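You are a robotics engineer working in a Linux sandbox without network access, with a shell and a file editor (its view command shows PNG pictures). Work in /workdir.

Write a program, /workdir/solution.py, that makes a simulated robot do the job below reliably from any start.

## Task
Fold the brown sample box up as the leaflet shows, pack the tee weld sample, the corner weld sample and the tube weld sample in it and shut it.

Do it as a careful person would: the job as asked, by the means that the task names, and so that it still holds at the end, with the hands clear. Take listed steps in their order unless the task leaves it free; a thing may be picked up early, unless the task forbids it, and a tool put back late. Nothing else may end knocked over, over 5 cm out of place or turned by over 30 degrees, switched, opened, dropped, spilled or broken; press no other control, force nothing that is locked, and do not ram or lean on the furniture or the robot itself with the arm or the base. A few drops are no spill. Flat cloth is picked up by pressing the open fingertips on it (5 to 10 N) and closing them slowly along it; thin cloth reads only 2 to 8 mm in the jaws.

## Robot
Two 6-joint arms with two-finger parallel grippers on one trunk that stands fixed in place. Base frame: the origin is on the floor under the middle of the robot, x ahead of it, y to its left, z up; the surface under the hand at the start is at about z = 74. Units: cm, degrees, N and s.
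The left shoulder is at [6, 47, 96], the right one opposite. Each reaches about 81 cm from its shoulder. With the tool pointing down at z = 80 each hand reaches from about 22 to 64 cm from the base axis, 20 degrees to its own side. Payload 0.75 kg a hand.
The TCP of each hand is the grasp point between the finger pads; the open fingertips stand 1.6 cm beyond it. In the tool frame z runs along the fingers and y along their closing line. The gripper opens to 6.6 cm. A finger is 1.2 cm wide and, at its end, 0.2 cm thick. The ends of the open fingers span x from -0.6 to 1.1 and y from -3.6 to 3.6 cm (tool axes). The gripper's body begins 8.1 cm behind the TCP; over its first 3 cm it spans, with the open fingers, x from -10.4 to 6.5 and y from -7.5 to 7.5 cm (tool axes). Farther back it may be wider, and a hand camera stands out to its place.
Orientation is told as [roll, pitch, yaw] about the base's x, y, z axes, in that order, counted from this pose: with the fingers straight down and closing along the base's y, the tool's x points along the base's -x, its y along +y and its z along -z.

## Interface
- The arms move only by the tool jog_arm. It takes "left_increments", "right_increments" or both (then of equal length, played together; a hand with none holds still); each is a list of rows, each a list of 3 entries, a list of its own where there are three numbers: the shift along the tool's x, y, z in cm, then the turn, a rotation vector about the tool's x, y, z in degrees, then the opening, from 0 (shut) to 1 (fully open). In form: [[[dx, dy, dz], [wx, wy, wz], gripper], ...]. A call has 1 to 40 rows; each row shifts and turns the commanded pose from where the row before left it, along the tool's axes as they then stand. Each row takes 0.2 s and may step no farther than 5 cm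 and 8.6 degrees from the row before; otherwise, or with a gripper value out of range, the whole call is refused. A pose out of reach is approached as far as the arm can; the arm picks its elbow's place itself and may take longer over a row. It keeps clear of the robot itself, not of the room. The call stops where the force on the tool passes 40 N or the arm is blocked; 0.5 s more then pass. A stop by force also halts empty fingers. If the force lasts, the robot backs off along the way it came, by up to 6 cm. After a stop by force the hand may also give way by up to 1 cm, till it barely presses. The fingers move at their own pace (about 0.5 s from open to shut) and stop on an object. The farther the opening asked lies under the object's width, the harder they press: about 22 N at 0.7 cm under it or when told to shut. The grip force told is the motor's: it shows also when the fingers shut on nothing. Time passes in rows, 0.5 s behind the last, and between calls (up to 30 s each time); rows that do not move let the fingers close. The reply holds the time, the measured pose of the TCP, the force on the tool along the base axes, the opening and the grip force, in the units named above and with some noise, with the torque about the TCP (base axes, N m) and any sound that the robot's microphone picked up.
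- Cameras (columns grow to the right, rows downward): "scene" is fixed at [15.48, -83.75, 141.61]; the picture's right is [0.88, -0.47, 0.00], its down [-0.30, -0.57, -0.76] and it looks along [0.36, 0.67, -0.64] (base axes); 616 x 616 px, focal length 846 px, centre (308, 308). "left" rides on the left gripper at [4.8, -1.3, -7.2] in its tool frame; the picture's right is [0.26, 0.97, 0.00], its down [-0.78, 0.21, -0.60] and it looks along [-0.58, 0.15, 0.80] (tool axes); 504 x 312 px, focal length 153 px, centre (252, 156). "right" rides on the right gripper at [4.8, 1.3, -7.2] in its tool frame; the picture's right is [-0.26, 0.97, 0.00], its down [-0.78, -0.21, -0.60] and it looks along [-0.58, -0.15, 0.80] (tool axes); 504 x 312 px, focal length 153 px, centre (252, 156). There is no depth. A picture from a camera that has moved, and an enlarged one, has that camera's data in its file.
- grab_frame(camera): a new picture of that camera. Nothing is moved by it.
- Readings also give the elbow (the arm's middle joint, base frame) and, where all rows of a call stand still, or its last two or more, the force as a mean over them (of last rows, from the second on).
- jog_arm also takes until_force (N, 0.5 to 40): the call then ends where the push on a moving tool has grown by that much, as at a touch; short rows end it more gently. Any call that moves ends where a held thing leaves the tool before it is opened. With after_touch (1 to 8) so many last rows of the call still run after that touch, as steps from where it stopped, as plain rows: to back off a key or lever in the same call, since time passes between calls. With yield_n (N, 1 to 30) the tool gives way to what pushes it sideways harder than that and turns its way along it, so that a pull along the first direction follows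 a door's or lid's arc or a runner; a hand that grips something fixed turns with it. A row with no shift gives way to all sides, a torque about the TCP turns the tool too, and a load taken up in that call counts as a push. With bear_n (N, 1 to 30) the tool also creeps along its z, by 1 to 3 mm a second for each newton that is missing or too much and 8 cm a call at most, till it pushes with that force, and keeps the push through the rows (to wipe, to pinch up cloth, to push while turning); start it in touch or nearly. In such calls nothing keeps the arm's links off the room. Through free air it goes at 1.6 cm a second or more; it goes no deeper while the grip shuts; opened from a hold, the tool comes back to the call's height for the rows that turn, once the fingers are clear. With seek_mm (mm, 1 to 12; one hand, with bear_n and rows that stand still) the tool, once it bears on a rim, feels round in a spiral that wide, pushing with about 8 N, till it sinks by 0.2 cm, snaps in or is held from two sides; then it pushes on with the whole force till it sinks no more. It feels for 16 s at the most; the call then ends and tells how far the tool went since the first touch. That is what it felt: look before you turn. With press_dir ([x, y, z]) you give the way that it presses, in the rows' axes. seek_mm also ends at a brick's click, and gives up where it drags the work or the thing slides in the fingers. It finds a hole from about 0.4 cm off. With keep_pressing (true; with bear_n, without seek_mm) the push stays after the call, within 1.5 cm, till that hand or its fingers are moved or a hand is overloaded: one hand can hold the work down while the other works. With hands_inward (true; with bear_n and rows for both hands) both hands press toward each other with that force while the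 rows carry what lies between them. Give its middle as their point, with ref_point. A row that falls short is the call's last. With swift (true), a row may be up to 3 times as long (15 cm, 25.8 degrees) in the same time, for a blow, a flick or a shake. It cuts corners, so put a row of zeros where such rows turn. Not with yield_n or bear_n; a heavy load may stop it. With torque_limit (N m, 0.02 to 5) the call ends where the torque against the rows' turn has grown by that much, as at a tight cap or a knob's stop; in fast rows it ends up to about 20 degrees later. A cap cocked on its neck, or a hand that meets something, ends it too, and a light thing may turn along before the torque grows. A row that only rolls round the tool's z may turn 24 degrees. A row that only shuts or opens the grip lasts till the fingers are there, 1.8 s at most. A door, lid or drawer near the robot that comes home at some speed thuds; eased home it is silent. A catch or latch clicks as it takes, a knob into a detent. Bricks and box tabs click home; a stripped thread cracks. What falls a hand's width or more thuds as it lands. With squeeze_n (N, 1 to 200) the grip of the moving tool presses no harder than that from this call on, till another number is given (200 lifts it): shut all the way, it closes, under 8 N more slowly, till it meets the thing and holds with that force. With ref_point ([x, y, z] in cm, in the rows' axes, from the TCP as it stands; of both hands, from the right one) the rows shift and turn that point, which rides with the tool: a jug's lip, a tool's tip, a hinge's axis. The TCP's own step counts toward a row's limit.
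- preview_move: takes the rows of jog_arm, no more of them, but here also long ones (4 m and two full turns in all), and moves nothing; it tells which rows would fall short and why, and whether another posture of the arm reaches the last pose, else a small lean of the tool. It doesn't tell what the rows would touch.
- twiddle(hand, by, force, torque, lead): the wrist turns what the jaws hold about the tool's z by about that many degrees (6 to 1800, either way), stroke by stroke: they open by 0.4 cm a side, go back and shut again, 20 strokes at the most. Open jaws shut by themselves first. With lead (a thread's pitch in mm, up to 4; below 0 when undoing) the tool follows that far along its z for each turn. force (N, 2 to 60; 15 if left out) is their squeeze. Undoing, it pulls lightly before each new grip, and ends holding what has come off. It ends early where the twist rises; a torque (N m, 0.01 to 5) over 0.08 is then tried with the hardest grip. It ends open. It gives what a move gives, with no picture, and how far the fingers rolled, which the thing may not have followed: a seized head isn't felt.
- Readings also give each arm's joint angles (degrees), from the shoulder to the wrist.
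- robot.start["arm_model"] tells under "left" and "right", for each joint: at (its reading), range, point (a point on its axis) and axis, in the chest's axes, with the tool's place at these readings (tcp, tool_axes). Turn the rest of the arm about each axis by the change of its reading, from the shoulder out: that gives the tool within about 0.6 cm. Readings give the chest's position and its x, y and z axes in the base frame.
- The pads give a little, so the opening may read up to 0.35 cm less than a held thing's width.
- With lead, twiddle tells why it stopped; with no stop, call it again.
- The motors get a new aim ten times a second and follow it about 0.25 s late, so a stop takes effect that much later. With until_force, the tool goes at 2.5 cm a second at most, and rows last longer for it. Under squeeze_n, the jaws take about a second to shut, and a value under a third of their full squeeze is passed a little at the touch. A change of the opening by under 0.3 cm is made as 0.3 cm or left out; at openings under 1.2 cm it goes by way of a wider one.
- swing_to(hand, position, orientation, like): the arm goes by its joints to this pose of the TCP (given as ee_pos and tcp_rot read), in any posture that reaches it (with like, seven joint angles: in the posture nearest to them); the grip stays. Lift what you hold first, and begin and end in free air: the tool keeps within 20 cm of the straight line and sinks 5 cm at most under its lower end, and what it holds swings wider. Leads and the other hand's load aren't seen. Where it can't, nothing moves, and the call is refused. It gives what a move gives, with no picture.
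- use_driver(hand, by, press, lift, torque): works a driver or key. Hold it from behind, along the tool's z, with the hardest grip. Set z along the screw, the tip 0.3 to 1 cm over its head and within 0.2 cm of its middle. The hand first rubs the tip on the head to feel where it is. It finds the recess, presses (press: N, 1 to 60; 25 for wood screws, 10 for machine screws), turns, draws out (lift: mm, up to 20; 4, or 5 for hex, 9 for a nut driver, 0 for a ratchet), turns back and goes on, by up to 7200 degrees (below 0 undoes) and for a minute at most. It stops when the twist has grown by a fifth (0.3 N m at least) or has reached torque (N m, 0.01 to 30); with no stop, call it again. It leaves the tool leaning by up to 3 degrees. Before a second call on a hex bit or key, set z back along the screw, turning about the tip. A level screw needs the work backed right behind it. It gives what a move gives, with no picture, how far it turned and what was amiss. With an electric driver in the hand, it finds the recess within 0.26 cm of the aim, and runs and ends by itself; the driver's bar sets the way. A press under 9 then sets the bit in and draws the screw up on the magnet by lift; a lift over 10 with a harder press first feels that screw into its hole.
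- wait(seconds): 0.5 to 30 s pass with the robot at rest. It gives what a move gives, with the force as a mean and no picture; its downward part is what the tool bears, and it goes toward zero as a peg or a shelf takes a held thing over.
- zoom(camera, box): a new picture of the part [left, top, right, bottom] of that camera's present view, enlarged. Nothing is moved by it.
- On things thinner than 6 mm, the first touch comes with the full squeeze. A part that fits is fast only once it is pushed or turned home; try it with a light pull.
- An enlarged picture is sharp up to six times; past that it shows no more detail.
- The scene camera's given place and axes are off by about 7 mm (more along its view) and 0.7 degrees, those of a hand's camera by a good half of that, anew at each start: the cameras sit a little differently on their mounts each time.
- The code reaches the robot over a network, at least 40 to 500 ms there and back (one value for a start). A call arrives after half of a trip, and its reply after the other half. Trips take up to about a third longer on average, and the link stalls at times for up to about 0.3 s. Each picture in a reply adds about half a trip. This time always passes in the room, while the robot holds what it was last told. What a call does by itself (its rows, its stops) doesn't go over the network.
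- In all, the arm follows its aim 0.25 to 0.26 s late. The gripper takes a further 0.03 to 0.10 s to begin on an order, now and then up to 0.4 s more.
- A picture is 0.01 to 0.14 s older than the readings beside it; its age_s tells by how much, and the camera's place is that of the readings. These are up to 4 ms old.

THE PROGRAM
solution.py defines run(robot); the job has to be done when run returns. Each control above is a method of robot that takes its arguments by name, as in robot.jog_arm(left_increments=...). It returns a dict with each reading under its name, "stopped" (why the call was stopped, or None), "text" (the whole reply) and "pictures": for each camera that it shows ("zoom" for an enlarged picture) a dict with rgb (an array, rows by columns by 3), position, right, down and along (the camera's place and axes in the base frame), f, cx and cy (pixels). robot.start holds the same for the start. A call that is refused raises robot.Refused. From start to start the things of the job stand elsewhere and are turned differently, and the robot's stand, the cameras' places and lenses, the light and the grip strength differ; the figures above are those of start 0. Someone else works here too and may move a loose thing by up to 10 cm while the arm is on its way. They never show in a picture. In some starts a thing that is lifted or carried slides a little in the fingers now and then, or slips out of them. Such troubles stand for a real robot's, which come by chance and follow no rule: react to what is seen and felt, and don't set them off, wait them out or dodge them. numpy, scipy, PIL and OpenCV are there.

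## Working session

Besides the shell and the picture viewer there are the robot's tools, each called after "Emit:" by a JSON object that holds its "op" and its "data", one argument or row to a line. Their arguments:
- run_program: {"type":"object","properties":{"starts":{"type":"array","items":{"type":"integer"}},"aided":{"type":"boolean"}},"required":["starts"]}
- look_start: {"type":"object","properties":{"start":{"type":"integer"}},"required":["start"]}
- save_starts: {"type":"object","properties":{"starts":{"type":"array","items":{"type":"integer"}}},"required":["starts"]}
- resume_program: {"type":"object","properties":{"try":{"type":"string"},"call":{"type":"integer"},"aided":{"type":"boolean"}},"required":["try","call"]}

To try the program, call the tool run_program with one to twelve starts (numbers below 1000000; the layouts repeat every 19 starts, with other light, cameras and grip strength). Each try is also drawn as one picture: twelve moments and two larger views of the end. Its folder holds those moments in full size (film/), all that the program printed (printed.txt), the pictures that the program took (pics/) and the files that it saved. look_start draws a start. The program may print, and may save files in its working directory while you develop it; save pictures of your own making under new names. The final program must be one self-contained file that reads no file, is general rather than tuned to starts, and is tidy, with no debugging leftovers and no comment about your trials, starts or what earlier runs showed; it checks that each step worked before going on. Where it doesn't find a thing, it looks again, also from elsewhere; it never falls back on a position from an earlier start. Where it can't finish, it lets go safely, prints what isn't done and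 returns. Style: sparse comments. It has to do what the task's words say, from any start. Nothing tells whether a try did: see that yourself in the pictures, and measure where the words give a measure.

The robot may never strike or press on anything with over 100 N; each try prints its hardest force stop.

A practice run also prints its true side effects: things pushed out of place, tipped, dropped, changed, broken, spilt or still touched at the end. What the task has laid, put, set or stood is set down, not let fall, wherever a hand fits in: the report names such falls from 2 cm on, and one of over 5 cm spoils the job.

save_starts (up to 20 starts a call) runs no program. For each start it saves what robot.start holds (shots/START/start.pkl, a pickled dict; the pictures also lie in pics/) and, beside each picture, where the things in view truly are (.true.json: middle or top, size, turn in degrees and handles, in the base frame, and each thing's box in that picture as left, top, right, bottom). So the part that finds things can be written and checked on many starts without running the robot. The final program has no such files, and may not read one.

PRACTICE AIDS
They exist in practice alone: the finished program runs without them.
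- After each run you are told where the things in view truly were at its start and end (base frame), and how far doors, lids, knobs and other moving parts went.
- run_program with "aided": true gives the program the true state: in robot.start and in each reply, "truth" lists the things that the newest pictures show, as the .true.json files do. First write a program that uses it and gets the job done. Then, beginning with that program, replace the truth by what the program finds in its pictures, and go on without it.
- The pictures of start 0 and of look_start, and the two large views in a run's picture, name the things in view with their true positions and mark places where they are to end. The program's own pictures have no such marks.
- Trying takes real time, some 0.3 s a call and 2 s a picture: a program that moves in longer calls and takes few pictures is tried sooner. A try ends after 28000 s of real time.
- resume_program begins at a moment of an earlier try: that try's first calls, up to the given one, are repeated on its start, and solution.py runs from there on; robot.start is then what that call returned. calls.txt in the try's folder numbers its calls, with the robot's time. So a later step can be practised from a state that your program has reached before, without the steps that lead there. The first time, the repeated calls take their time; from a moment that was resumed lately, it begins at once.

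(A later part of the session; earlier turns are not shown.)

```bash
cd /workdir && cat src/h_pack.py src/i_all.py
```

```text
# ---------------------------------------------------------------- the samples

SLOTS = {'tee': (-5, 0.3), 'corner': (0, 0.3), 'tube': (5, 0.3)}
JAWS = {'tee': (0.1, 2.4), 'corner': (0.1, 2.4), 'tube': (1.8, 4.6)}
GRIP_TILTS = [(a, 0) for a in (0, 15, -15, 28, -28, 40, -40)] + list(product((0, 20, -20), (9, -9, 18, -18)))
DETOURS = [[]] + [[(x * s, y) for x, y in stops[first:]] for s in SIDES for first in (0, 1)
                  for stops in ([(13.8, 24), (13.8, 7), (9, 0.5)], [(19, 18), (19, 0)])]


class Packer(Lidder):
    def carry_line(self, name, goal, via):
        """The places (x, y, yaw), in the box's axes, by which a sample gets to a goal."""
        start = vec(*self.box.local((*self.samples[name][:2], TABLE))[:2], wrap(self.samples[name][2] - self.box.place[2]))
        stops, t = np.array([start[:2], *via, goal[:2]]), np.linspace(0, 1, 12)
        along = np.r_[0, np.cumsum(length(np.diff(stops, axis=0)) + 0.01)]
        return np.stack([*(np.interp(t * along[-1], along, c) for c in stops.T), start[2] + (goal[2] - start[2]) * t], 1)

    def transfer_way(self, name, course, turned, tilt):
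        """The jaws take a sample by its upright part and carry it low, round the lid and over the wall."""
        R, way = tool(turned) @ ry(tilt[0]), []
        low, line = 0.85 + lowest(R), self.carry_line(name, *course)
        skews = tilt[1] * np.linspace(1, -2, len(line)).clip(0)
        for (x, y, _), A, skew, S in zip(line, rz(line[:, 2]), skews, rx(skews)):
            high = (5 if self.locked and abs(x) < 20 and abs(y) < 17 else 2.8) + abs(skew) / 20
            way.append((vec(x, y, low + high) + A[:, 1] * SAMPLES[name][2], A @ R @ S, 0, NO_PUSH))
        first, last = ((vec(*p[:2], low + abs(R[2, 1]) * JAWS[name][1] / 4), R, JAWS[name][1] / SPAN, NO_PUSH) for p, R, _, _ in (way[0], way[-1]))
        return [(first[0] + UP * 7, *first[1:]), first, *way, last]

    def plan_transfer(self, name, goals, vias):
        def clear(course):
            load = np.array([(*self.box.world((x, y, 5.8)), 4) for x, y, _ in self.carry_line(name, *course)])
            return self.inland(load).min() > min(2, *self.inland(load[[0, -1]])) - 0.5 and apart(load[1:], np.r_[lid, self.leaflet]) > 0

        best, walls, lid = (-np.inf, None), self.card_balls(above=1), self.card_balls(above=4.6)
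        courses = list(filter(clear, product(goals, vias)))
        if not courses:
            return None
        ways = Ways(partial(self.transfer_way, name), lambda course, turned, tilt: abs(tilt[0]) / 14 + abs(tilt[1]) / 8 + len(course[1]) / 6,
                    courses, range(0, 360, 45 if name == 'tube' else 180), GRIP_TILTS)
        ways.cost += length(np.diff(ways.p, axis=1)).sum(1) / 40 + length(np.diff(ways.R[..., 0], axis=1)).sum(1) / 5
        for hand in HANDS:
            other = self.rig[OTHER[hand]]
            idle = other.balls(other.solve(*self.aside(other.name)[:2]), 1)
            kinds, bodies, margins = self.postures(hand, ways)
            scores = np.minimum(margins, 3) - ways.cost[kinds] - self.whim * self.rng.random(len(kinds))
            for i in np.argsort(-scores):
                if scores[i] > best[0]:
                    balls = np.linspace(bodies[i, :-1, 0], bodies[i, 1:, 0], 3, endpoint=False)
                    gap = min(apart(balls, lid).min() - 0.5, apart(balls[..., 6:, :], walls).min(), apart(balls, idle).min() - 1)
                    if gap > 0:
                        best = max(best, (scores[i] + min(gap - 2, 0), (hand, ways.kinds[kinds[i]])), key=lambda b: b[0])
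        return best[1]

    def peer(self, hand, spot, askew):
        """A hand's goal above a spot, its jaws turned as near as may be to a bearing."""
        ways = Ways(lambda facing, lean, towards: [(self.box.local(vec(*spot[:2], TABLE + 10)), self.box.axes.T @ tool(facing, lean, towards), 1, NO_PUSH)],
                    lambda facing, lean, towards: lean / 25 + abs(sin(facing - askew)) * 2, range(0, 360, 20), (0, 20, 40), range(0, 360, 45))
        kinds, bodies, margins = self.postures(hand, ways)
        if len(kinds):
            arm = self.rig[hand]
            turned = np.abs(arm.solve(self.box.world(ways.p[kinds, 0]), self.box.axes @ ways.R[kinds, 0]) - arm.q).max(1)
            margins = np.minimum(margins, apart(bodies[:, 0, 0], self.card_balls(above=1)))
            return ways.way(*ways.kinds[kinds[(np.minimum(margins, 3) - ways.cost[kinds] - turned / 200).argmax()]])[0]

    def search(self, name):
        """Looks for a sample round its last known place, then all over the table."""
        last = self.samples.pop(name, None)
        spots = [] if last is None else [last]
        for spot in spots + [(32, 25), (32, -25), (48, 18), (48, -18), (35, 0), (55, 0), (30, 42), (30, -42), (50, -38)]:
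            hand, views = HANDS[int(spot[1] < 0)], []
            for askew in (0, 90):
                goal = self.peer(hand, spot, askew)
                if goal:
                    self.hover(**{hand: (goal[0] + UP * 5, *goal[1:]), OTHER[hand]: self.local_aside(OTHER[hand])})
                    views.append(self.view(hand))
            if name in self.spot_samples(views + [self.view('scene')]):
                return
        raise Trouble('the %s sample is not to be found' % name)

    def elbow_room(self, name, spots, card):
        """How far spots lie from whatever a sample should not touch, and how far from the nearer shoulder."""
        things = [(card, 6.3), (self.leaflet, 9)] + [(place[None], 8) for other, place in self.samples.items() if other != name]
        slack = np.min([gap_to(points, spots) - gap for points, gap in things] + [self.inland(spots) - 4.5, spots[:, 0] - 24], 0)
        return slack, gap_to(np.array([arm.shoulder for arm in self.rig.arms.values()]), spots)

    def nudge_plan(self, name):
        def way(heading, facing, lean, towards):
            R, ahead = tool(heading + facing, lean, heading + towards), bearing(heading)
            p = self.box.local(start + bearing(yaw + 90) * SAMPLES[name][2]) + UP * (0.8 + lowest(R)) - ahead * (2.3 + 1.1 * (name == 'tube'))
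            return [(p + ahead * far + UP * z, R, 0.2, NO_PUSH) for far, z in ((0, 7), (0, 0), (8.5, 0), (7.5, 0), (7.5, 7))]

        start, yaw = vec(*self.samples[name][:2], TABLE), self.samples[name][2]
        headings = yaw + (np.arange(0, 360, 20) if name == 'tube' else vec(65, 90, 115, -65, -90, -115))
        slack, reach = self.elbow_room(name, start + 7 * rz(headings)[..., 0], self.box.spots())
        headings = headings[np.argsort(np.abs(reach - 42) - 3 * np.minimum(slack, 0))[:3]] - self.box.place[2]
        return Ways(way, lambda heading, facing, lean, towards: lean / 20 + abs(sin(facing)) + (heading != headings[0]),
                    headings, range(0, 360, 45), (10, 25, 40, 55), range(0, 360, 30), check=slice(3))

    def nudge(self, name):
        """Pushes a sample that no hand can grip where it lies some way along the table."""
        ways = self.nudge_plan(name)
        choice = self.share(ways)
        if not choice:
            raise Trouble('no hand can reach the %s sample' % name)
        note('nudge', choice)
        hand, way = choice[1], ways.way(*choice[2])
        self.let_go()
        self.hover(**{hand: way[0], OTHER[hand]: self.local_aside(OTHER[hand])})
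        self.go(**{hand: way[1:]}, step=0.8)
        self.samples[name][:2] += 7 * bearing(choice[2][0] + self.box.place[2])[:2]
        self.search(name)

    def transfer(self, name, choice):
        if not choice:
            return self.nudge(name)
        (hand, kind), expected = choice, self.samples[name]
        note('transfer', name, choice)
        arm, way = self.rig[hand], self.transfer_way(name, *kind)
        self.let_go()
        self.hover(**{hand: self.peer(hand, expected, expected[2] + 90) or way[0], OTHER[hand]: self.local_aside(OTHER[hand])})
        views = [self.view(hand)]
        self.hover(**{hand: (*way[0][:2], 0.8)})
        if name not in self.spot_samples(views + [self.view(hand)], expected):
            return self.search(name)
        place, period = self.samples[name], {'tee': 180, 'corner': 360, 'tube': 90}[name]
        place[2] -= period * np.round((place[2] - expected[2]) / period)
        if Box(place).off(expected) > 4:
            return
        way, (x, y, yaw) = self.transfer_way(name, *kind), kind[0][0]
        self.go(**{hand: [(way[1][0] + UP * 3, *way[1][1:]), way[1]]}, free=True)
        self.go(**{hand: (None, None, 0)}, rest=3)
        self.rig.carrying = hand
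        try:
            for leg, step in ((way[2], 1), (way[3:-1], 1.6), ((way[-1][0] + UP * 1.2,), 1), ((way[-1][0] + UP * 0.1 + UP * 0.2 * bool(self.locked),), 0.5)):
                note('  gap', arm.gap)
                if arm.gap < JAWS[name][0]:
                    raise Trouble('the %s sample is not in the jaws' % name)
                self.go(**{hand: leg}, step=step, free=step > 0.5)
        except Trouble:
            if arm.gap > JAWS[name][0]:
                k = 2 + np.argmin([length(point[0][:2] - self.tip(hand)[:2]) for point in way[2:-1]])
                self.go(**{hand: way[k:1:-1] + [(way[1][0] + UP * 0.1,)]}, step=1)
            self.samples[name] = vec(*arm.pose()[0][:2], place[2])
            raise
        self.rig.carrying = None
        self.samples[name] = vec(*self.box.world((x, y, 0))[:2], self.box.place[2] + yaw)
        self.go(**{hand: [(None, None, way[-1][2] * 0.85), (), (), (way[-1][0] + UP * 9,)]})
        self.go(**{hand: (None, None, 0.8)})
        if name not in self.spot_samples([self.view(hand)], self.samples[name]):
            self.search(name)

    def packed(self, name):
        if name not in self.samples:
            return False
        x, y, yaw = self.samples[name]
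        corners = self.box.local(vec(x, y, TABLE) + sample_parts(name)[0] @ rz(-yaw))
        return (np.abs(corners[:, :2] - (0, 0.2)) < (8.2, 4.2)).all()

    def plan_rest(self, name, swept, liking):
        """The way to the best liked of the free spots that lie clear of the card."""
        spots, yaw = GRID[::5, ::5].reshape(-1, 3), wrap(self.samples[name][2] - self.box.place[2])
        slack, reach = self.elbow_room(name, spots, swept)
        slack = np.min([slack, reach - 22, 65 - reach], 0)
        costs = gap_to(liking[None], spots) - 5 * np.minimum(slack, 2) + 2 * np.maximum(reach - 56, 0)
        spots = spots[slack > 0][np.argsort(costs[slack > 0])]
        for i in range(0, min(len(spots), 64), 8):
            choice = self.plan_transfer(name, [(*self.box.local(spot)[:2], yaw + twist) for spot in spots[i:i + 8] for twist in (0, 60, -60)], [[]])
            if choice:
                return choice

    def pack(self, name):
        """Takes a sample to its place in the box or, if no hand can do that, to a spot nearer to it."""
        if name not in self.samples:
            return self.search(name)
        self.relook()
        goals = [(*SLOTS[name], yaw) for yaw in range(-270, 271, 90 if name == 'tube' else 180)]
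        self.transfer(name, self.plan_transfer(name, goals, DETOURS) or self.plan_rest(name, self.box.spots(), self.box.origin))

    def in_the_way(self, name, swept):
        return name not in self.samples or gap_to(swept, self.samples[name]) < 5.5 - self.whim

    def park(self, name, swept):
        """Sets a sample down clear of where the card will be."""
        if name not in self.samples:
            return self.search(name)
        self.transfer(name, self.plan_rest(name, swept, self.samples[name]))

# ---------------------------------------------------------------- the whole job

FEET = {stage: [(s * x, y, 0) for x, y in points for s in SIDES] for stage, points in {
    'ears': [(15, -2), (15, 2), (9, -5.5)], 'front': [(9, -8.5)], 'roll': [(9, -7.5)],
    'back': [(6, -3.5), (6, 20)], 'leaves': [(6, -3.5), (6, 20)], 'lid': [(6, -5.5)]}.items()}


class Job(Packer):
    def choose_place(self, stage, angles, liked, plans):
        """Notes the place nearest to the liked one where the table bears the box and the hands can do a stage's steps."""
        now, best = self.box, (-np.inf, None)
        self.box = Box(now.place, angles)
        plans = [plan() for plan in plans]
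        changes = np.array(list(product(np.arange(-12, 12.1, 1.5), np.arange(-18, 18.1, 1.5), range(-24, 25, 6))))
        for cost, place in sorted(zip(length(changes / (7, 7, 20)), liked + changes), key=lambda c: c[0]):
            if 2 - cost <= best[0]:
                break
            self.box = Box(place, angles)
            if self.inland(self.box.world(FEET[stage])).min() > 0 and apart(self.card_balls(), self.leaflet) > 1:
                margin = 2
                for i, plan in enumerate(plans):
                    margin = min(margin, (self.share(*plan) or [-np.inf])[0])
                    if margin - cost <= best[0]:
                        plans.insert(0, plans.pop(i))
                        break
                else:
                    best = (margin - cost, place)
        self.box = now
        note('place', stage, best)
        if best[1] is None:
            raise Trouble('there is no room to fold the box')
        self.places[stage] = best[1]

    def plan_places(self, side=1):
        """Where each stage is done: with the lid pointing ahead and to the left or, failing that, to the right."""
        def liked(x, y, yaw):
            return vec(x, y * side, 90 + side * (yaw - 90))

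        tray = {**WALLS, **TRAY}
        try:
            self.choose_place('ears', {**WALLS, **dict.fromkeys(EARS, -30)}, liked(37.5, -5, -42),
                              [partial(self.side_plan, s) for s in SIDES] + [partial(self.ear_plan, name) for name in EARS])
            self.choose_place('front', WALLS, liked(42, 0, -52), [partial(self.tilt_plan, 'front')])
            self.choose_place('roll', {**WALLS, 'front': 44}, liked(39.5, -2.5, -44), [self.roll_plan, self.right_plan])
            self.choose_place('back', tray, liked(38, 0, -36), [partial(self.tilt_plan, 'back')])
            self.choose_place('leaves', {**tray, 'back': 42}, liked(34, -6, -36),
                              [partial(plan, name) for plan in (self.bend_plan, self.crease_plan) for name in LEAVES])
            self.choose_place('lid', {**tray, 'back': 40, 'flap': 60, **dict.fromkeys(LEAVES[:2], 95)}, liked(35, -1, -33), [self.shut_plan, self.stop_plan])
        except Trouble:
            if side < 0:
                raise
            self.plan_places(-1)

    def placed(self, stage, within):
        return self.box.off(self.places[stage]) < (within if self.inland(self.box.world(FEET[stage])).min() > -1 else 1.3)

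    def bring(self, stage, within):
        """Drags or carries the box to the place for a stage, unless it is near enough."""
        for strokes in range(14):
            if self.placed(stage, within):
                return
            (self.carry if self.locked else self.drag)(self.places[stage])
            within = max(1.3, 0.3 * strokes)
        raise Trouble('the box does not come to its place')

    def insist(self, what, step, done, stage=None, tries=4):
        """Repeats a step until it has worked: after trouble from a fresh look, and at another place if this one is cramped."""
        cramped = None
        for attempt in range(tries):
            if not self.doubts and done():
                break
            self.whim = 0.4 * attempt
            try:
                if self.doubts:
                    self.relook()
                if stage and cramped:
                    self.choose_place(stage, self.box.angles, self.box.place, [lambda: cramped.plan])
                if stage and not done():
                    self.bring(stage, 0 if cramped else 3)
                cramped = None
                if not done():
                    note('STEP', what, attempt)
                    step()
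            except Trouble as trouble:
                note('TROUBLE', what, trouble)
                snap(self)
                cramped = trouble if isinstance(trouble, Cramped) else None
                self.recover()
        failed, self.whim = self.doubts or not done(), 0
        if failed:
            raise Trouble('could not ' + what)

    def settle(self, stage):
        self.insist('bring the box within reach', partial(self.bring, stage, 1.3), partial(self.placed, stage, 1.3))

    def clear_the_way(self):
        stops = [self.box.place, *self.drag_stops(self.places['ears']), *self.places.values()]
        swept = np.concatenate([Box(a).towards(b, t).bent(TRAY if i >= len(stops) - 4 else {}).spots()[::2]
                                for i, (a, b) in enumerate(zip(stops, stops[1:])) for t in np.linspace(0, 1, 9)])
        for name in SAMPLES:
            self.insist('put the %s sample aside' % name, partial(self.park, name, swept), lambda: not self.in_the_way(name, swept), tries=8)

    def reached(self, name, angle):
        return lambda: self.box.angles[name] > angle

    def prepare(self):
        self.find_things()
        views = self.take_stock(4)
        self.table = table_sides(views)
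        self.spot_samples(views)
        self.plan_places()
        save(self, 'survey')
        self.clear_the_way()
        save(self, 'cleared')
        self.settle('ears')
        self.take_stock(4)

    def fold_sides(self):
        for s in SIDES:
            self.insist('fold a side up', partial(self.fold_side, s), self.reached(('side', s), 76), 'ears', tries=9)
        save(self, 'sides')
        for name in EARS:
            self.insist('fold an ear in', partial(self.fold_ear, name), self.reached(name, 62), 'ears')

    def fold_front(self):
        self.insist('raise the front wall', partial(self.raise_wall, 'front'), self.reached('front', 30), 'front', tries=5)
        save(self, 'raised')
        self.insist('lock the front wall', self.lock_front, lambda: self.locked, 'roll', tries=7)

    def lock_front(self):
        self.right_sides()
        self.roll_front()

    def fold_back(self):
        self.insist('raise the back wall', partial(self.raise_wall, 'back'), lambda: self.box.angles['back'] + self.box.angles['base'] > 33, 'back')

    def fold_leaf(self, name):
        (self.bend if self.box.angles[name] < 24 else self.crease)(name)

    def fold_leaves(self):
        for least in ((24, 24, 24), (90, 90, 50)):
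            for name, angle in zip(LEAVES, least):
                self.insist('fold the wings and the flap', partial(self.fold_leaf, name), self.reached(name, angle), 'leaves', tries=5)
            save(self, 'leaves%d' % angle)

    def pack_all(self):
        self.insist('set the tray down', self.lower, lambda: self.box.angles['base'] < 10)
        self.settle('lid')
        save(self, 'carried')
        for name in SAMPLES:
            self.insist('pack the %s sample' % name, partial(self.pack, name), partial(self.packed, name), tries=9)

    def shut_lid(self):
        self.insist('shut the lid', self.shut, lambda: self.box.angles['back'] + self.box.angles['lid'] > 166, 'lid')
        self.withdraw()


STAGES = {'finding the things': Job.prepare, 'folding the sides and ears': Job.fold_sides, 'locking the front wall': Job.fold_front,
          'raising the back wall': Job.fold_back, 'folding the wings and the flap': Job.fold_leaves,
          'packing the samples': Job.pack_all, 'shutting the lid': Job.shut_lid}


def run(robot):
    job, left = Job(robot), list(STAGES)
    try:
        while left:
            STAGES[left[0]](job)
            left.pop(0)
    except Trouble as trouble:
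        print('Gave up: %s. Not done: %s.' % (trouble, ', '.join(left)))
        try:
            job.withdraw()
        except Trouble:
            print('The hands could not draw back fully.')
```

```bash
cd /workdir && sed -n '/^SAMPLE\|^def fit_sample\|^def find_samples/,$p' src/d_sight.py | tail -n 110; cat dev/dbg.py
```

```text
def sample_parts(name):
    """The corners of a sample's plate and of its upright part."""
    a, b, y = SAMPLES[name]
    upright = rz(np.arange(0, 360, 20))[..., 0] * 1.3 if name == 'tube' else np.array(list(product((-a, a), (y - 0.15, y + 0.15), [0])))
    return np.array(list(product((-a, a), (-b, b), (0, 0.3)))), np.r_[upright, upright + 2 * UP]


def sample_pattern(eye, name, yaw):
    """Weights, a millimetre apart on the table, that reward table or card round the sample's shape and punish them within."""
    shape = np.zeros((121, 121), np.uint8)
    for part, value in zip(sample_parts(name), (3, 1)):
        corners = part @ rz(-yaw)
        flat = (eye + (corners - eye) * eye[2] / (eye[2] - corners[:, 2:]))[:, 1::-1]
        cv2.fillConvexPoly(shape, cv2.convexHull(np.round(160 * (flat + 6)).astype(np.int32)), value, shift=4)
    within = cv2.erode(shape, np.ones((3, 3))).astype(np.float32)
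    around = (cv2.dilate(shape, np.ones((9, 9))) > 0) & (shape == 0)
    return (around / around.sum() - 2 * within / within.sum()).astype(np.float32)


def fit_sample(views, name, spot):
    """How well a sample matches the views near a spot, near 1 at best, and its place."""
    place, cells = vec(*spot[:2], 0), np.moveaxis(np.mgrid[-80:81, -80:81, :1][..., 0], 0, -1) / 10
    for twists in (np.arange(0, {'tee': 180, 'corner': 360, 'tube': 90}[name], 10), np.arange(-8, 9, 2)):
        origin = vec(*place[:2], TABLE)
        patches = [sample(view.ground, view.project(origin + cells)) for view in views]
        match = np.mean([[cv2.matchTemplate(patch, sample_pattern(view.eye - origin, name, place[2] + twist), cv2.TM_CCORR)
                          for twist in twists] for view, patch in zip(views, patches)], 0)
        k, i, j = np.unravel_index(match.argmax(), match.shape)
        place = place + (i / 10 - 2, j / 10 - 2, twists[k])
    return match.max(), name, place


def find_samples(views, box, allowed, known):
    """The places of the samples that the views show, within the allowed cells of the grid."""
    radius = length(np.mgrid[-10:11, -10:11].T / 2)
    disc, ring = ((k / k.sum()).astype(np.float32) for k in (radius < 1.6, (radius > 4) & (radius < 5)))
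    maps = [from_above(view, view.ground, 0.5) for view in views]
    hints = np.array([(1 - cv2.filter2D(m, -1, disc))**3 * cv2.filter2D(m, -1, ring) for m in maps])
    hint, found, frames = np.sort(hints, 0)[-3:].mean(0) * allowed, {}, box.frames()
    for _ in range(7):
        cell = np.unravel_index(hint.argmax(), hint.shape)
        if hint[cell] < 0.1:
            break
        spot = GRID[cell] + UP
        hint[length(GRID - GRID[cell]) < 3.5] = 0
        clear = [(h, v) for h, v in zip(hints[:, cell[0], cell[1]], views)
                 if v.shows(v.project(spot), 12) and card_depth(frames, v.eye, (spot - v.eye)[None])[0] > 1]
        chosen = [v for _, v in sorted(clear, key=lambda c: -c[0] * c[1].f / length(spot - c[1].eye))[:4]]
        if chosen:
            fits = [fit_sample(chosen, name, spot[:2]) for name in SAMPLES]
            match, name, place = max(fits, key=lambda f: f[0] + 0.1 * (f[1] in known and length(known[f[1]][:2] - spot[:2]) < 2.5))
            if match > 0.42: note('   sample?', spot[:2], len(chosen), name, place, vec(*[f[0] for f in fits]))
            if match > found.get(name, (0.5,))[0]:
                found[name] = (match, place)
    return {name: place for name, (_, place) in found.items()}


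def finger_edges(views):
    """Points on the edges of the open fingers: where they are on the hand, their pixels and normals."""
    view = views[0]
    image = np.median([v.rgb[..., 1] for v in views], 0)
    ends = np.array([np.multiply(edge, [1, s, 1]) - TIP for s in (1, -1) for edge in FINGER_EDGES])
    points = ends[:, :1] + np.linspace(0.2, 0.7, 8)[:, None] * (ends[:, 1:] - ends[:, :1])
    inside = np.repeat([[(0.35, 3.6 * s, 0.3) - TIP] for s in (1, -1)], 3, 0)
    best = None
    for rise in np.arange(-1.2, 1.3, 0.2):
        pose = (view.given[0] + view.given[1][:, 2] * rise, view.given[1])
        uv = view.project(points, pose)
        n = np.array([unit(line[-1] - line[0])[::-1] * [1, -1] for line in uv])[:, None]
        n = n * np.sign(((uv - view.project(inside, pose)) * n).sum(-1))[..., None]
        shifts = np.stack(np.meshgrid(*[np.arange(-26, 27.)] * 2), -1).reshape(-1, 1, 1, 2)
        score = (sample(image, uv + shifts + 1.5 * n) - sample(image, uv + shifts - 1.5 * n)).clip(-40, 40).mean((1, 2))
        if best is None or score.max() > best[0]:
            best = (score.max(), uv + shifts[score.argmax()], n)
    _, uv, n = best
    s = np.arange(-3, 3.1, 0.25)
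    line = sample(image, uv[..., None, :] + n[..., None, :] * s[:, None])
    rise = line[..., 4:] - line[..., :-4]
    weight = np.maximum(rise - 0.6 * rise.max(-1, keepdims=True), 1e-9)
    return points, uv + n * (weight @ s[2:-2] / weight.sum(-1))[..., None], n


def calibrate(arms, sightings, boxes):
    """Joint offsets, camera mounts and the blank's places from (view, covariance, index of the place) sightings."""
    fingers = {h: finger_edges([v for v, _, _ in sightings if v.arm is arms[h] and v.gap > 6.4]) for h in HANDS}
    first = {h: next(v for v, _, _ in sightings if v.arm is arms[h]) for h in HANDS}
    noise = np.diag([0.08] * 3 + [0.2] * 3)**2
    whiten = [np.linalg.cholesky(np.linalg.inv(cover + noise)).T for _, cover, _ in sightings]
    spread = np.tile([2.5] * 6 + [0.5] * 3 + [0.4] * 3, 2)

    def misses(x):
        own = dict(zip(HANDS, x[:24].reshape(2, 2, 6)))
        out = [x[:24] / spread]
        for (view, _, k), W in zip(sightings, whiten):
            box, (offset, mount) = Box(boxes[k].place + x[24 + 3 * k:27 + 3 * k]), own[view.arm.name]
            eye, axes_ = view.pose(mount, offset)
            out.append(W @ np.r_[boxes[k].world(box.local(eye)) - view.eye, turn_of(boxes[k].axes @ box.axes.T @ axes_ @ view.axes.T)])
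        for h, (points, uv, n) in fingers.items():
            view, mount = first[h], own[h][1]
            out.append(((view.project(points, (view.given[0] + mount[:3], turn(mount[3:]) @ view.given[1])) - uv) * n).sum(-1).ravel() / 2)
        return np.concatenate(out)

    fit = least_squares(misses, np.zeros(24 + 3 * len(boxes)), loss='soft_l1', f_scale=1.5)
    for h, (offset, mount) in zip(HANDS, fit.x[:24].reshape(2, 2, 6)):
        arms[h].offset, arms[h].mount = offset, mount
    note('calibrated', fit.cost, 'of', len(fit.fun), fit.x)
    return [Box(box.place + d) for box, d in zip(boxes, fit.x[24:].reshape(-1, 3))]


import pickle, base64, zlib, time, traceback
np.set_printoptions(precision=2,suppress=True,linewidth=200)
_log=open('log.txt','w'); _G={'spy':None,'v':None}
def note(*a):
    _log.write(' '.join(str(round(float(x),2)) if isinstance(x,(float,np.floating)) else str(x) for x in a).replace('np.float64','').replace('\n',' ')+'\n'); _log.flush()
def tparse(r):
    t=r.get('truth',[]); t=t['things'] if isinstance(t,dict) else t
    return {x['name'].replace('brown sample box ','').replace('brown sample box','box'):x for x in t}
SHORT={'left side':('ls',('side',-1)),'right side':('rs',('side',1)),'left front ear':('lfe',('front ear',-1)),'right front ear':('rfe',('front ear',1)),'left back ear':('lbe',('back ear',-1)),'right back ear':('rbe',('back ear',1)),'front wall':('fw','front'),'wall top':('wt','top'),'inner wall':('iw','inner'),'back wall':('bw','back'),'lid':('lid','lid'),'left lid wing':('lw',('wing',-1)),'right lid wing':('rw',('wing',1)),'lid flap':('fl','flap')}
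def angs(j,T,box=None):
    box=box or j.box; out=[]
    for k,(s,n) in SHORT.items():
        e=box.angles[n]+(box.angles['base'] if n=='back' else 0); t=T[k]['now'] if k in T else None
        if n in j.locked and (t is None or abs(t-e)<15) or j.locked and 'ear' in k and (t is None or abs(t-e)<15): continue
        if abs(e)>1 or t is not None and abs(t)>1: out.append(f"{s}={e:.0f}"+(f"/{t:.0f}" if t is not None else ''))
    if box.angles['base']>1: out.append(f"base={box.angles['base']:.0f}")
    out.append(str(box.place.round(1)))
    if 'box' in T: d=box.place-[*T['box']['centre'][:2],T['box']['yaw']]; d[2]=wrap(d[2]); out.append('err'+str(d.round(1))+(f" TILT {T['box']['tilt']}" if T['box']['tilt'] else ''))
    return ' '.join(out)
class Spy:
    def __init__(s,robot,n=0): s._r=robot; s.n=n; s.start=robot.start; s.Refused=robot.Refused; s.clock=0; s.T={}; s.aided='truth' in robot.start; _G['spy']=s; s.t0=time.time()
    def __getattr__(s,k):
        f=getattr(s._r,k)
        def g(**kw):
            r=f(**kw); s.n+=1; s.clock=r.get('clock',s.clock)
            if k=='grab_frame': _G['md5']=hashlib.md5(np.ascontiguousarray(r['pictures'][kw['camera']]['rgb']).tobytes()).hexdigest()
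            if k in('jog_arm','wait','swing_to'): s.T={}
            else: s.T.update(tparse(r))
            for l in r['text'].split('\n'):
                if any(w in l.lower() for w in ('click','thud','sound','heard','crack')): note('  SOUND',l[:150])
            if k=='jog_arm':
                if r['stopped']: note('  STOP',s.n,r['stopped'][:120])
                for l in r['text'].split('\n'):
                    if any(w in l for w in ('short','clear','reach','itself')): note('  TEXT',s.n,l[:200])
            return r
        return g
def stamp(j): return f'#{j.robot.n} t={j.robot.clock:.0f}'
def snap(j,p=(0,0,2),half=18,tag='',*vals):
    if not j.box: return
    v=_G['v']; P=j.box.world(p); u,w=v.project(P); s=half*v.f/((P-v.eye)@v.axes[:,2])
    s=min(s,307); u=np.clip(u,s,616-s); w=np.clip(w,s,616-s)
    j.robot.zoom(camera='scene',box=[int(u-s),int(w-s),int(u+s),int(w+s)]); note('  snap',stamp(j),tag,*vals,angs(j,j.robot.T))
def peek(j,tag,*vals):
    if j.robot.aided: snap(j,(0,2,2),18,tag,*vals)
    else: note('  peek',stamp(j),tag,*vals)
def looked(j,views,box,matched,missed,wide): note('  look',stamp(j),'WIDE'*wide,f'{matched}/{missed}',angs(j,j.robot.T,box))
def spotted(j,views,found):
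    T=j.robot.T; out=[]
    for k,p in found.items():
        t=T.get(k+' weld sample'); out.append(f'{k} {p.round(1)}'+(' err'+str((p-[*t['centre'][:2],t['yaw']]).round(1)) if t else ''))
    note('  spotted',stamp(j),*out)
def _plain(o):
    if isinstance(o,dict): return {k:_plain(v) for k,v in o.items()}
    if isinstance(o,list): return [_plain(v) for v in o]
    if isinstance(o,tuple): return tuple(_plain(v) for v in o)
    if type(o).__name__ in ('Box','Arm'): return ('@',type(o).__name__,_plain(o.__dict__))
    return o
def _rich(o):
    if isinstance(o,dict): return {k:_rich(v) for k,v in o.items()}
    if isinstance(o,list): return [_rich(v) for v in o]
    if isinstance(o,tuple) and len(o)==3 and isinstance(o[0],str) and o[0]=='@':
        x=globals()[o[1]].__new__(globals()[o[1]]); x.__dict__.update(_rich(o[2])); return x
    if isinstance(o,tuple): return tuple(_rich(v) for v in o)
    return o
class Enough(Exception): pass
import hashlib
_view,_relook=Bench.view,Bench.relook
def _v(j,camera):
    v=_view(j,camera); _G.setdefault('views',[]).append(dict(cam=camera,md5=_G['md5'],eye=v.eye,axes=v.axes,f=v.f,centre=v.centre,q=getattr(v,'q',None))); return v
def _r(j,hoped=()):
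    _G['views']=[]; d=dict(n=j.robot.n,box=_plain(j.box),hoped=dict(hoped),doubts=list(j.doubts),locked=list(j.locked),arms={h:(a.q+a.offset,a.gap) for h,a in j.rig.arms.items()},shoulders={h:a.shoulder for h,a in j.rig.arms.items()},table=j.table,by=traceback.extract_stack()[-2].name)
    try: return _relook(j,hoped)
    finally:
        d.update(views=_G['views'],found=_plain(j.box),truth=dict(j.robot.T))
        with open('looks.pkl','ab') as f: pickle.dump(d,f)
Bench.view,Bench.relook=_v,_r
def save(j,name):
    d={k:v for k,v in j.__dict__.items() if k not in('robot','rig','sightings','rng')}
    pickle.dump(dict(job=_plain(d),arms=_plain(j.rig.arms),n=j.robot.n,scene=_G['pic'],stage=_G['stage']),open(f'ck_{name}.pkl','wb'))
    note('CHECKPOINT',name,stamp(j),f'real {time.time()-j.robot.t0:.0f}')
    if name==UNTIL: raise Enough
def run(robot):
    if STATE is None or robot.start.get('clock',0)<1:
        j=Job(Spy(robot)); _G['pic']={**robot.start['pictures']['scene'],'rgb':np.zeros((4,4,3),np.uint8)}; first=0
    else:
        d=min((pickle.loads(zlib.decompress(base64.b64decode(x))) for x in STATE),key=lambda d:sum(length(d['arms'][h][2]['told'][0]-robot.start[h+'_ee_pos']) for h in HANDS)); j=Job.__new__(Job); j.__dict__.update(_rich(d['job'])); j.robot=Spy(robot,d['n']); j.rng=np.random.default_rng(0); j.sightings=[]; j.surveyed=[]
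        j.press=7; j.rig=Rig.__new__(Rig); j.rig.robot=j.robot; j.rig.arms=_rich(d['arms']); j.rig.heard=''; j.rig.carrying=None; j.rig.adrift=False; j.rig.take(robot.start); _G['pic']=d['scene']; first=d['stage']
    _G['v']=View(_G['pic'])
    try:
        if 'experiment' in globals(): return experiment(j)
        for i,(name,stage) in list(enumerate(STAGES.items()))[first:]:
            _G['stage']=i; stage(j); _G['stage']=i+1; save(j,stage.__name__)
        note('DONE',stamp(j))
    except Enough: pass
    except Trouble as e:
        note('GAVE UP',e); snap(j)
    except Exception:
        note('CRASH',traceback.format_exc()[-900:])
```

```bash
cd /workdir && cut -c1-260 runs/109_start217/log.txt | sed -n '1,140p'
```

```text
leaflet [  0.94  63.5   16.    74.   -36.  ]
survey 8 0.0
calibrated 27.76 of 168 [ 0.07 -0.08  0.46 -0.83  0.13  1.69 -0.02  0.16  0.25 -0.59 -0.07 -0.31  0.19  0.47 -0.53 -1.69  1.69 -2.36  0.47  0.36 -0.24  0.24 -0.22 -0.12 -0.68 -0.47  0.36]
   sample? [39.5 24.5] 4 tee [ 39.4  24.6 142. ] [0.81 0.57 0.56]
   sample? [23.5 19.5] 4 corner [23.3 19.9 98. ] [0.42 0.66 0.31]
   sample? [ 62.5 -18. ] 4 tube [ 62.4 -18.3  58. ] [0.32 0.33 0.58]
  spotted #21 t=22 tee [ 39.4  24.6 142. ] err[ -0.2  -0.2 177. ] corner [23.3 19.9 98. ] err[-0.4 -0.1 -1. ] tube [ 62.4 -18.3  58. ] err[-0.3 -0.3 -1. ]
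place ears ((1.0875828230201758), array([ 37.5,  -5. , -42. ]))
place front ((1.2207499861754139), array([ 43.5,  -1.5, -58. ]))
place roll ((2.0), array([ 39.5,  -2.5, -44. ]))
place back ((1.5835697180298496), array([ 38.,   0., -36.]))
place leaves ((1.6313289171267447), array([ 32.5,  -6. , -42. ]))
place lid ((1.5154404920895443), array([ 36.5,  -2.5, -39. ]))
CHECKPOINT survey #21 t=22 real 130
STEP put the tee sample aside 0
transfer tee ('left', ((((-19.004023873941193), (25.092588546383023), (177.64475664783322)), []), 0, (0, 0)))
   sample? [39.5 24.5] 2 tee [ 39.3  24.7 144. ] [0.87 0.66 0.67]
   sample? [29.  22.5] 1 corner [ 28.6  21.5 220. ] [0.37 0.47 0.37]
   sample? [26.5 20. ] 1 corner [ 28.6  21.5 220. ] [0.37 0.47 0.37]
  spotted #25 t=46 tee [ 39.3  24.7 144. ] err[ -0.3  -0.1 179. ]
  gap 0.22
  gap 0.22
  gap 0.22
  gap 0.22
   sample? [35.5 27. ] 1 tee [ 34.9  27.6 142. ] [0.93 0.64 0.71]
   sample? [37.  17.5] 1 corner [ 37.6  17.4 314. ] [0.32 0.44 0.32]
   sample? [37. 14.] 1 corner [ 37.5  17.2 306. ] [0.28 0.43 0.31]
  spotted #34 t=60 tee [ 34.9  27.6 142. ] err[ -0.4   0.  180. ]
CHECKPOINT cleared #34 t=60 real 158
STEP bring the box within reach 0
drag {'left': array([-6., 17.]), 'right': array([11.,  0.])} [ 37.5  -5.  -42. ]
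  look #38 t=64  400/10 [ 35.9  -4.  -35.7] err[-0.3 -0.2 -0.7]
  misses [-0.17 -0.03  0.  ] [-0.45  1.    0.  ]
  misses [-0.21 -0.08  0.  ] [-0.59  0.9   0.  ]
  misses [-0.05 -0.19  0.  ] [-0.71  0.59  0.  ]
  look #48 t=74  438/6 [ 37.7  -5.1 -40.3] err[-0.3 -0.2 -0.3]
  dragged 2.11 0.56 7
survey 8 0.0
calibrated 37.29 of 216 [ 0.16  0.36 -0.35 -0.95  0.56  2.02 -0.01  0.21  0.25 -0.24  0.02 -0.26 -0.04  0.4  -0.44 -1.76  1.67 -2.46  0.48  0.38 -0.25  0.27 -0.26 -0.06  0.16 -0.16 -0.21  0.15 -0.1  -0.35]
CHECKPOINT prepare #69 t=101 real 203
STEP fold a side up 0
share ((2.2125048891016967), 'right', (Plane((9.15), -1, 0),), ((-6, 0), 40, 30, 45))
  look #73 t=106  342/19 [ 37.8  -5.3 -40.5] err[-0.2 -0.4 -0.5]
table 0.12 0.65 edge [4.15 0.13]
  snap #81 t=120 lifted rs=0/66 [ 36.8  -4.7 -40.5] err[-0.6 -0.3 -0.5]
  look #85 t=122  296/11 rs=25/28 [ 37.1  -4.7 -40.3] err[-0.3 -0.3 -0.3]
  snap #90 t=132 peak 153.6 10 rs=25/153 rfe=0/-52 rbe=0/-52 [ 37.1  -4.7 -40.3] err[-0.3 -0.3 -0.3]
  look #96 t=151  355/13 rs=97/94 rfe=-37/-39 rbe=-42/-39 [ 37.3  -4.9 -39.7] err[-0.1 -0.5  0.3]
STEP fold a side up 0
share ((1.3001214469451612), 'left', (Plane((-9.15), -1, 0),), ((3, 0), 40, -30, 45))
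  look #101 t=157  391/27 rs=92/94 rfe=-39/-39 rbe=-44/-39 [ 37.3  -4.8 -40.1] err[-0.1 -0.4 -0.1]
table 0.33 0.65 edge [4.15 0.3 ]
  snap #109 t=172 lifted rs=92/90 rfe=-39/-39 lbe=0/1 rbe=-44/-39 [ 37.8  -5.9 -40.1] err[-0.1 -0.7 -0.1]
  look #113 t=174  320/24 ls=2/0 rs=92/90 rfe=-40/-39 lbe=0/1 rbe=-42/-39 [ 37.8  -5.7 -40.4] err[-0.1 -0.5 -0.4]
STEP fold a side up 1
share ((1.3001214469451612), 'left', (Plane((-9.15), -1, 0),), ((3, 0), 40, -30, 45))
  look #117 t=175  355/14 ls=1/0 rs=90/90 rfe=-40/-39 lbe=0/1 rbe=-41/-39 [ 37.8  -5.7 -40.4] err[-0.1 -0.5 -0.4]
table 0.05 0.65 edge [3.98 0.05]
  snap #123 t=188 lifted ls=1/60 rs=90/90 rfe=-40/-39 lbe=0/1 rbe=-41/-39 [ 38.7  -6.6 -40.4] err[-0.2 -0.5  0.6]
  look #127 t=189  357/21 ls=25/27 rs=89/90 rfe=-39/-39 lbe=0/1 rbe=-41/-39 [ 38.8  -6.6 -41. ] err[-0.1 -0.5 -0. ]
  STOP 129 stopped in row 25 (left hand): the force on the tool passed its limit at 40 N (the readings are from after the stop); th
TROUBLE fold a side up a hand was stopped: stopped in row 25 (left hand): the force on the tool passed its limit at 40 N (the readings are from after the stop); the commanded pose is now the measured one
  snap #130 t=197  ls=25/143 rs=89/90 lfe=0/-21 rfe=-39/-39 lbe=0/-21 rbe=-41/-39 [ 38.8  -6.6 -41. ] err[-0.1 -0.4 -0. ]
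  look #136 t=204  535/5 ls=78/76 rs=90/90 lfe=-8/-6 rfe=-40/-39 lbe=-4/-6 rbe=-40/-39 [ 38.9  -6.7 -40.8] err[-0.1 -0.5 -0.8]
CHECKPOINT sides #136 t=204 real 315
STEP fold an ear in 0
share ((3.0), 'left', (1, 15), ((6, -9), 12, -90, 0))
  look #140 t=208  390/18 ls=84/76 rs=90/90 lfe=-7/-6 rfe=-39/-39 lbe=-8/-6 rbe=-41 [ 38.9  -6.7 -40.7] err[-0.1 -0.5 -0.7]
  snap #145 t=218 flat 0.27 [-0.31 -0.28 -0.28] ls=84/91 rs=90/90 lfe=-7/-6 rfe=-39/-39 lbe=-8/-1 rbe=-41 [ 38.9  -6.8 -40.7] err[-0.2 -0.5  0.3]
  look #149 t=222  376/7 ls=82/76 rs=88/90 lfe=-8/-6 rfe=-41/-39 lbe=-3/-1 rbe=-40/-38 [ 38.9  -6.7 -41.8] err[-0.2 -0.4 -0.8]
STEP fold an ear in 1
share ((3.0), 'left', (1, 15), ((6, -9), 12, -90, 0))
  look #153 t=224  350/24 ls=80/76 rs=89/90 lfe=-7/-6 rfe=-40/-38 lbe=-3/-1 rbe=-40/-38 [ 39.   -6.7 -41.6] err[-0.1 -0.4 -0.6]
  snap #156 t=236 flat 0.69 [-0.08  0.08 -0.04] ls=80/90 rs=89/90 lfe=-7/-6 rfe=-40/-38 lbe=-3/172 rbe=-40 [ 39.   -6.8 -41.6] err[-0.2 -0.5  0.4]
  look #160 t=240  391/7 ls=82/76 rs=88/90 lfe=-8/-6 rfe=-41/-38 lbe=101/101 rbe=-39/-38 wt=0/1 [ 39.   -6.7 -42.5] err[-0.2 -0.4 -0.5]
STEP fold an ear in 0
share ((2.439786075605233), 'left', (1, 8), ((6, 12), 26, -90, 0))
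  look #165 t=245  372/11 ls=80/76 rs=92/90 lfe=-8/-6 rfe=-41 lbe=101/101 rbe=-38/-38 [ 39.1  -6.9 -42.4] err[-0.1 -0.5 -0.4]
  snap #170 t=255 flat 1.12 [-0.26 -0.   -0.67] ls=80/84 rs=92/90 lfe=-8/172 rfe=-41 lbe=101/101 rbe=-38/-38 [ 39.1  -6.9 -42.4] err[-0.1  0.1 -2.4]
  look #174 t=258  324/46 ls=81/76 rs=88/90 lfe=96/90 rfe=-40 lbe=101/101 rbe=-39/-38 [ 39.1  -7.4 -40.5] err[-0.1 -0.4 -0.5]
  look #174 t=258 WIDE 324/46 ls=81/76 rs=88/90 lfe=96/90 rfe=-40 lbe=101/101 rbe=-39/-38 [ 39.1  -7.4 -40.5] err[-0.1 -0.4 -0.5]
  look #174 t=258  322/48 ls=82/76 rs=87/90 lfe=97/90 rfe=-40 lbe=101/101 rbe=-39/-38 [ 39.1  -7.4 -40.5] err[-0.1 -0.4 -0.5]
  look #174 t=258 WIDE 320/47 ls=82/76 rs=87/90 lfe=96/90 rfe=-40 lbe=101/101 rbe=-40/-38 [ 39.1  -7.4 -40.5] err[-0.1 -0.4 -0.5]
STEP fold an ear in 0
share ((1.754790097553034), 'right', (-1, 0), ((-6, 0), 12, -30, 0))
  look #179 t=267  307/33 ls=81/76 rs=92/90 lfe=96/90 rfe=-41/-38 lbe=100/101 rbe=-39/-38 [ 38.9  -7.5 -40.5] err[-0.3 -0.4 -0.5]
  snap #184 t=278 flat 0.55 [0.15 0.34 0.18] ls=81/76 rs=92/90 lfe=96/90 rfe=-41/-38 lbe=100/101 rbe=-39/172 [ 39.   -7.4 -40.5] err[-0.2 -0.3 -0.5]
  look #188 t=282  286/7 ls=81/76 rs=89/87 lfe=96/90 rfe=-40/-38 lbe=100/101 rbe=103/94 [ 39.   -7.4 -40.3] err[-0.2 -0.3 -0.3]
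STEP fold an ear in 0
share ((3.0), 'right', (1, 15), ((-6, 12), 12, -90, 0))
  look #193 t=288  366/10 ls=81/76 rs=88/87 lfe=96 rfe=-38/-38 lbe=100/101 rbe=103/94 [ 39.   -7.5 -39.8] err[-0.1 -0.5  0.2]
  snap #198 t=298 flat 1.2 [-0.02 -0.27 -0.19] ls=81/76 rs=88/85 lfe=96 rfe=-38/164 lbe=100/101 rbe=103/94 [ 39.4  -7.6 -39.8] err[ 0.2 -0.6  0.2]
  look #202 t=302  352/8 ls=81/76 rs=88/84 lfe=96 rfe=96/86 lbe=100/101 rbe=103/94 [ 39.1  -7.4 -40.6] err[-0.1 -0.4 -0.6]
CHECKPOINT fold_sides #202 t=302 real 431
drag {'left': array([-6., 17.]), 'right': array([ 6. , -7.6])} [ 43.5  -1.5 -58. ]
  look #207 t=309  393/7 ls=80 rs=88/84 lfe=97 rfe=96/86 lbe=101/101 rbe=103/94 [ 39.   -7.5 -40.6] err[-0.1 -0.4 -0.6]
  misses [-0.11 -0.56  0.  ] [-0.26  0.18  0.  ]
  misses [-0.41 -0.5   0.  ] [-0.19 -0.01  0.  ]
  misses [-0.44 -0.49  0.  ] [ 0.06 -0.09  0.  ]
  look #217 t=320  484/0 ls=81 rs=88/84 lfe=97/90 rfe=96/86 lbe=101/101 rbe=103 wt=0/1 [ 43.2  -1.8 -56.7] err[-0.2 -0.4 -0.7]
  dragged 7.48 0.43 7
STEP raise the front wall 0
share ((1.4648783727246324), 'left', (-1, -1, 45), (270, 22, -70, 18))
  look #221 t=325  453/49 ls=73/76 rs=94/84 lfe=97/90 rfe=96/86 lbe=101/101 rbe=103/94 wt=0/1 [ 43.2  -1.8 -56.9] err[-0.2 -0.4 -0.9]
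  snap #225 t=334 peak [ 0.53 -0.14  0.4 ] 28.3 ls=73/88 rs=94 lfe=97/90 rfe=96/90 lbe=101/101 rbe=103/93 fw=0/90 wt=0/1 [ 43.2  -1.8 -56.9] err[ 3.7  2.8 -2.9] TILT 92
  look #231 t=354  455/91 ls=72/76 rs=93/84 lfe=96/89 rfe=95/85 lbe=101/101 rbe=103/93 fw=52/51 wt=0/1 iw=0/1 [ 43.8  -2.4 -56.2] err[-0.1 -0.6 -0.2]
  look #231 t=354 WIDE 455/91 ls=72/76 rs=93/84 lfe=96/89 rfe=96/85 lbe=101/101 rbe=103/93 fw=52/51 wt=0/1 iw=0/1 [ 43.8  -2.4 -56.2] err[-0.1 -0.6 -0.2]
  look #231 t=354  452/91 ls=72/76 rs=93/84 lfe=96/89 rfe=96/85 lbe=101/101 rbe=103/93 fw=52/51 wt=0/1 iw=0/1 [ 43.8  -2.4 -56.2] err[-0.1 -0.6 -0.2]
  look #231 t=354 WIDE 452/84 ls=72/76 rs=93/84 lfe=89/89 rfe=64/85 lbe=103/101 rbe=103/93 fw=52/51 wt=0/1 iw=0/1 [ 43.8  -2.3 -56.2] err[-0.1 -0.5 -0.2]
CHECKPOINT raised #231 t=354 real 485
drag {'left': array([-6., 17.]), 'right': array([0., 3.])} [ 39.5  -2.5 -44. ]
  look #235 t=361  410/4 ls=74/76 rs=90/84 lfe=95 rfe=95/85 lbe=101/101 rbe=103/93 fw=53/51 wt=0/1 [ 43.8  -2.4 -55.9] err[-0.1 -0.6  0.1]
  misses [0.44 0.15 0.  ] [0.65 0.1  0.  ]
  misses [0.36 0.27 0.  ] [ 0.54 -0.17  0.  ]
  misses [0.03 0.19 0.  ] [ 0.36 -0.38  0.  ]
  look #245 t=372  457/2 ls=76/76 rs=89/84 lfe=93/89 rfe=95/85 lbe=101/101 rbe=103/93 fw=52/49 wt=0/1 [ 39.1  -1.8 -50.6] err[-0.1 -0.5  0.4]
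  dragged 4.29 2.22 7
drag {'left': array([-6., 17.]), 'right': array([-0.,  3.])} [ 39.5  -2.5 -44. ]
  look #249 t=374  428/1 ls=78/76 rs=88/84 lfe=91/89 rfe=95 lbe=101/101 rbe=103/93 fw=51/49 wt=0/1 [ 39.1  -1.8 -50.7] err[-0.1 -0.5  0.3]
  misses [0.29 0.27 0.  ] [-0.34  0.6   0.  ]
  misses [0.33 0.2  0.  ] [-0.43  0.56  0.  ]
  misses [0.22 0.09 0.  ] [-0.58  0.4   0.  ]
  look #259 t=384  474/2 ls=80 rs=88/84 lfe=91 rfe=95/85 lbe=101/101 rbe=103/93 fw=51/49 wt=0/1 iw=0/1 [ 39.3  -2.1 -48.6] err[-0.1 -0.5  0.4]
  dragged 2.24 1.53 9
drag {'left': array([-6., 17.]), 'right': array([-0.,  3.])} [ 39.5  -2.5 -44. ]
  look #263 t=385  401/3 ls=82/76 rs=88/84 lfe=89/89 rfe=95 lbe=101/101 rbe=103/93 fw=50/49 wt=0/1 [ 39.4  -2.1 -48.6] err[ 0.  -0.5  0.4]
  misses [0.43 0.13 0.  ] [-0.1   0.72  0.  ]
  misses [0.39 0.12 0.  ] [-0.15  0.68  0.  ]
  misses [-0.03 -0.07  0.  ] [-0.55  0.45  0.  ]
  look #273 t=396  486/2 ls=82/76 rs=87/84 lfe=90 rfe=95/85 lbe=101/101 rbe=103/93 fw=50/48 wt=0/1 [ 39.8  -2.1 -47.2] err[-0.1 -0.5 -0.2]
  dragged 1.55 1.07 11
STEP lock the front wall 0
share ((3.0), 'right', (90, 30, -45), (90, 30, -45))
  look #277 t=401  355/8 ls=81/76 rs=85/84 lfe=89/89 rfe=95/85 lbe=101/101 rbe=103/93 fw=48/48 wt=0/1 iw=0/1 [ 39.8  -2.  -47.9] err[-0.1 -0.4 -0.9]
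  look #282 t=406  404/4 ls=81/76 rs=78/92 lfe=89/89 rfe=94/88 lbe=101/101 rbe=104/93 fw=50/48 wt=0/1 iw=0/1 [ 40.   -2.1 -48.1] err[-0.1 -0.4 -1.1]
share ((1.8469873475598657), 'right', (Plane((2.0), -1, -20),), ((-2, 4), 40, 30, 0))
  look #286 t=409  340/43 ls=76/76 rs=79/92 lfe=89/89 rfe=94/88 lbe=101/101 rbe=104/93 fw=51/48 wt=0/1 iw=0/1 [ 40.1  -2.1 -47.5] err[-0.  -0.4 -0.5]
  snap #291 t=419 up [ 0.16 -0.24 -0.39] ls=76/76 rs=79/92 lfe=89/97 rfe=94/116 lbe=101/101 rbe=104/93 fw=51/92 wt=0/25 iw=0/12 [ 40.1  -1.8 -47.5] err[-0.1 -0.3 -0.5]
  snap #293 t=421 over [0.19 0.16 0.23] 0.13 ls=76/76 rs=79/92 lfe=89/100 rfe=94/114 lbe=101/101 rbe=104/93 fw=51/92 wt=0/39 iw=0/39 [ 40.1  -1.7 -47.5] err[-0.2 -0.2 -0.5]
  snap #295 t=423 half [0.13 0.53 1.41] 0.11 ls=76/78 rs=79/91 lfe=89/94 rfe=94/105 lbe=101/101 rbe=104/93 fw=51/91 wt=0/23 iw=0/89 [ 40.2  -1.7 -47.5] err[-0.1 -0.3 -0.5]
```

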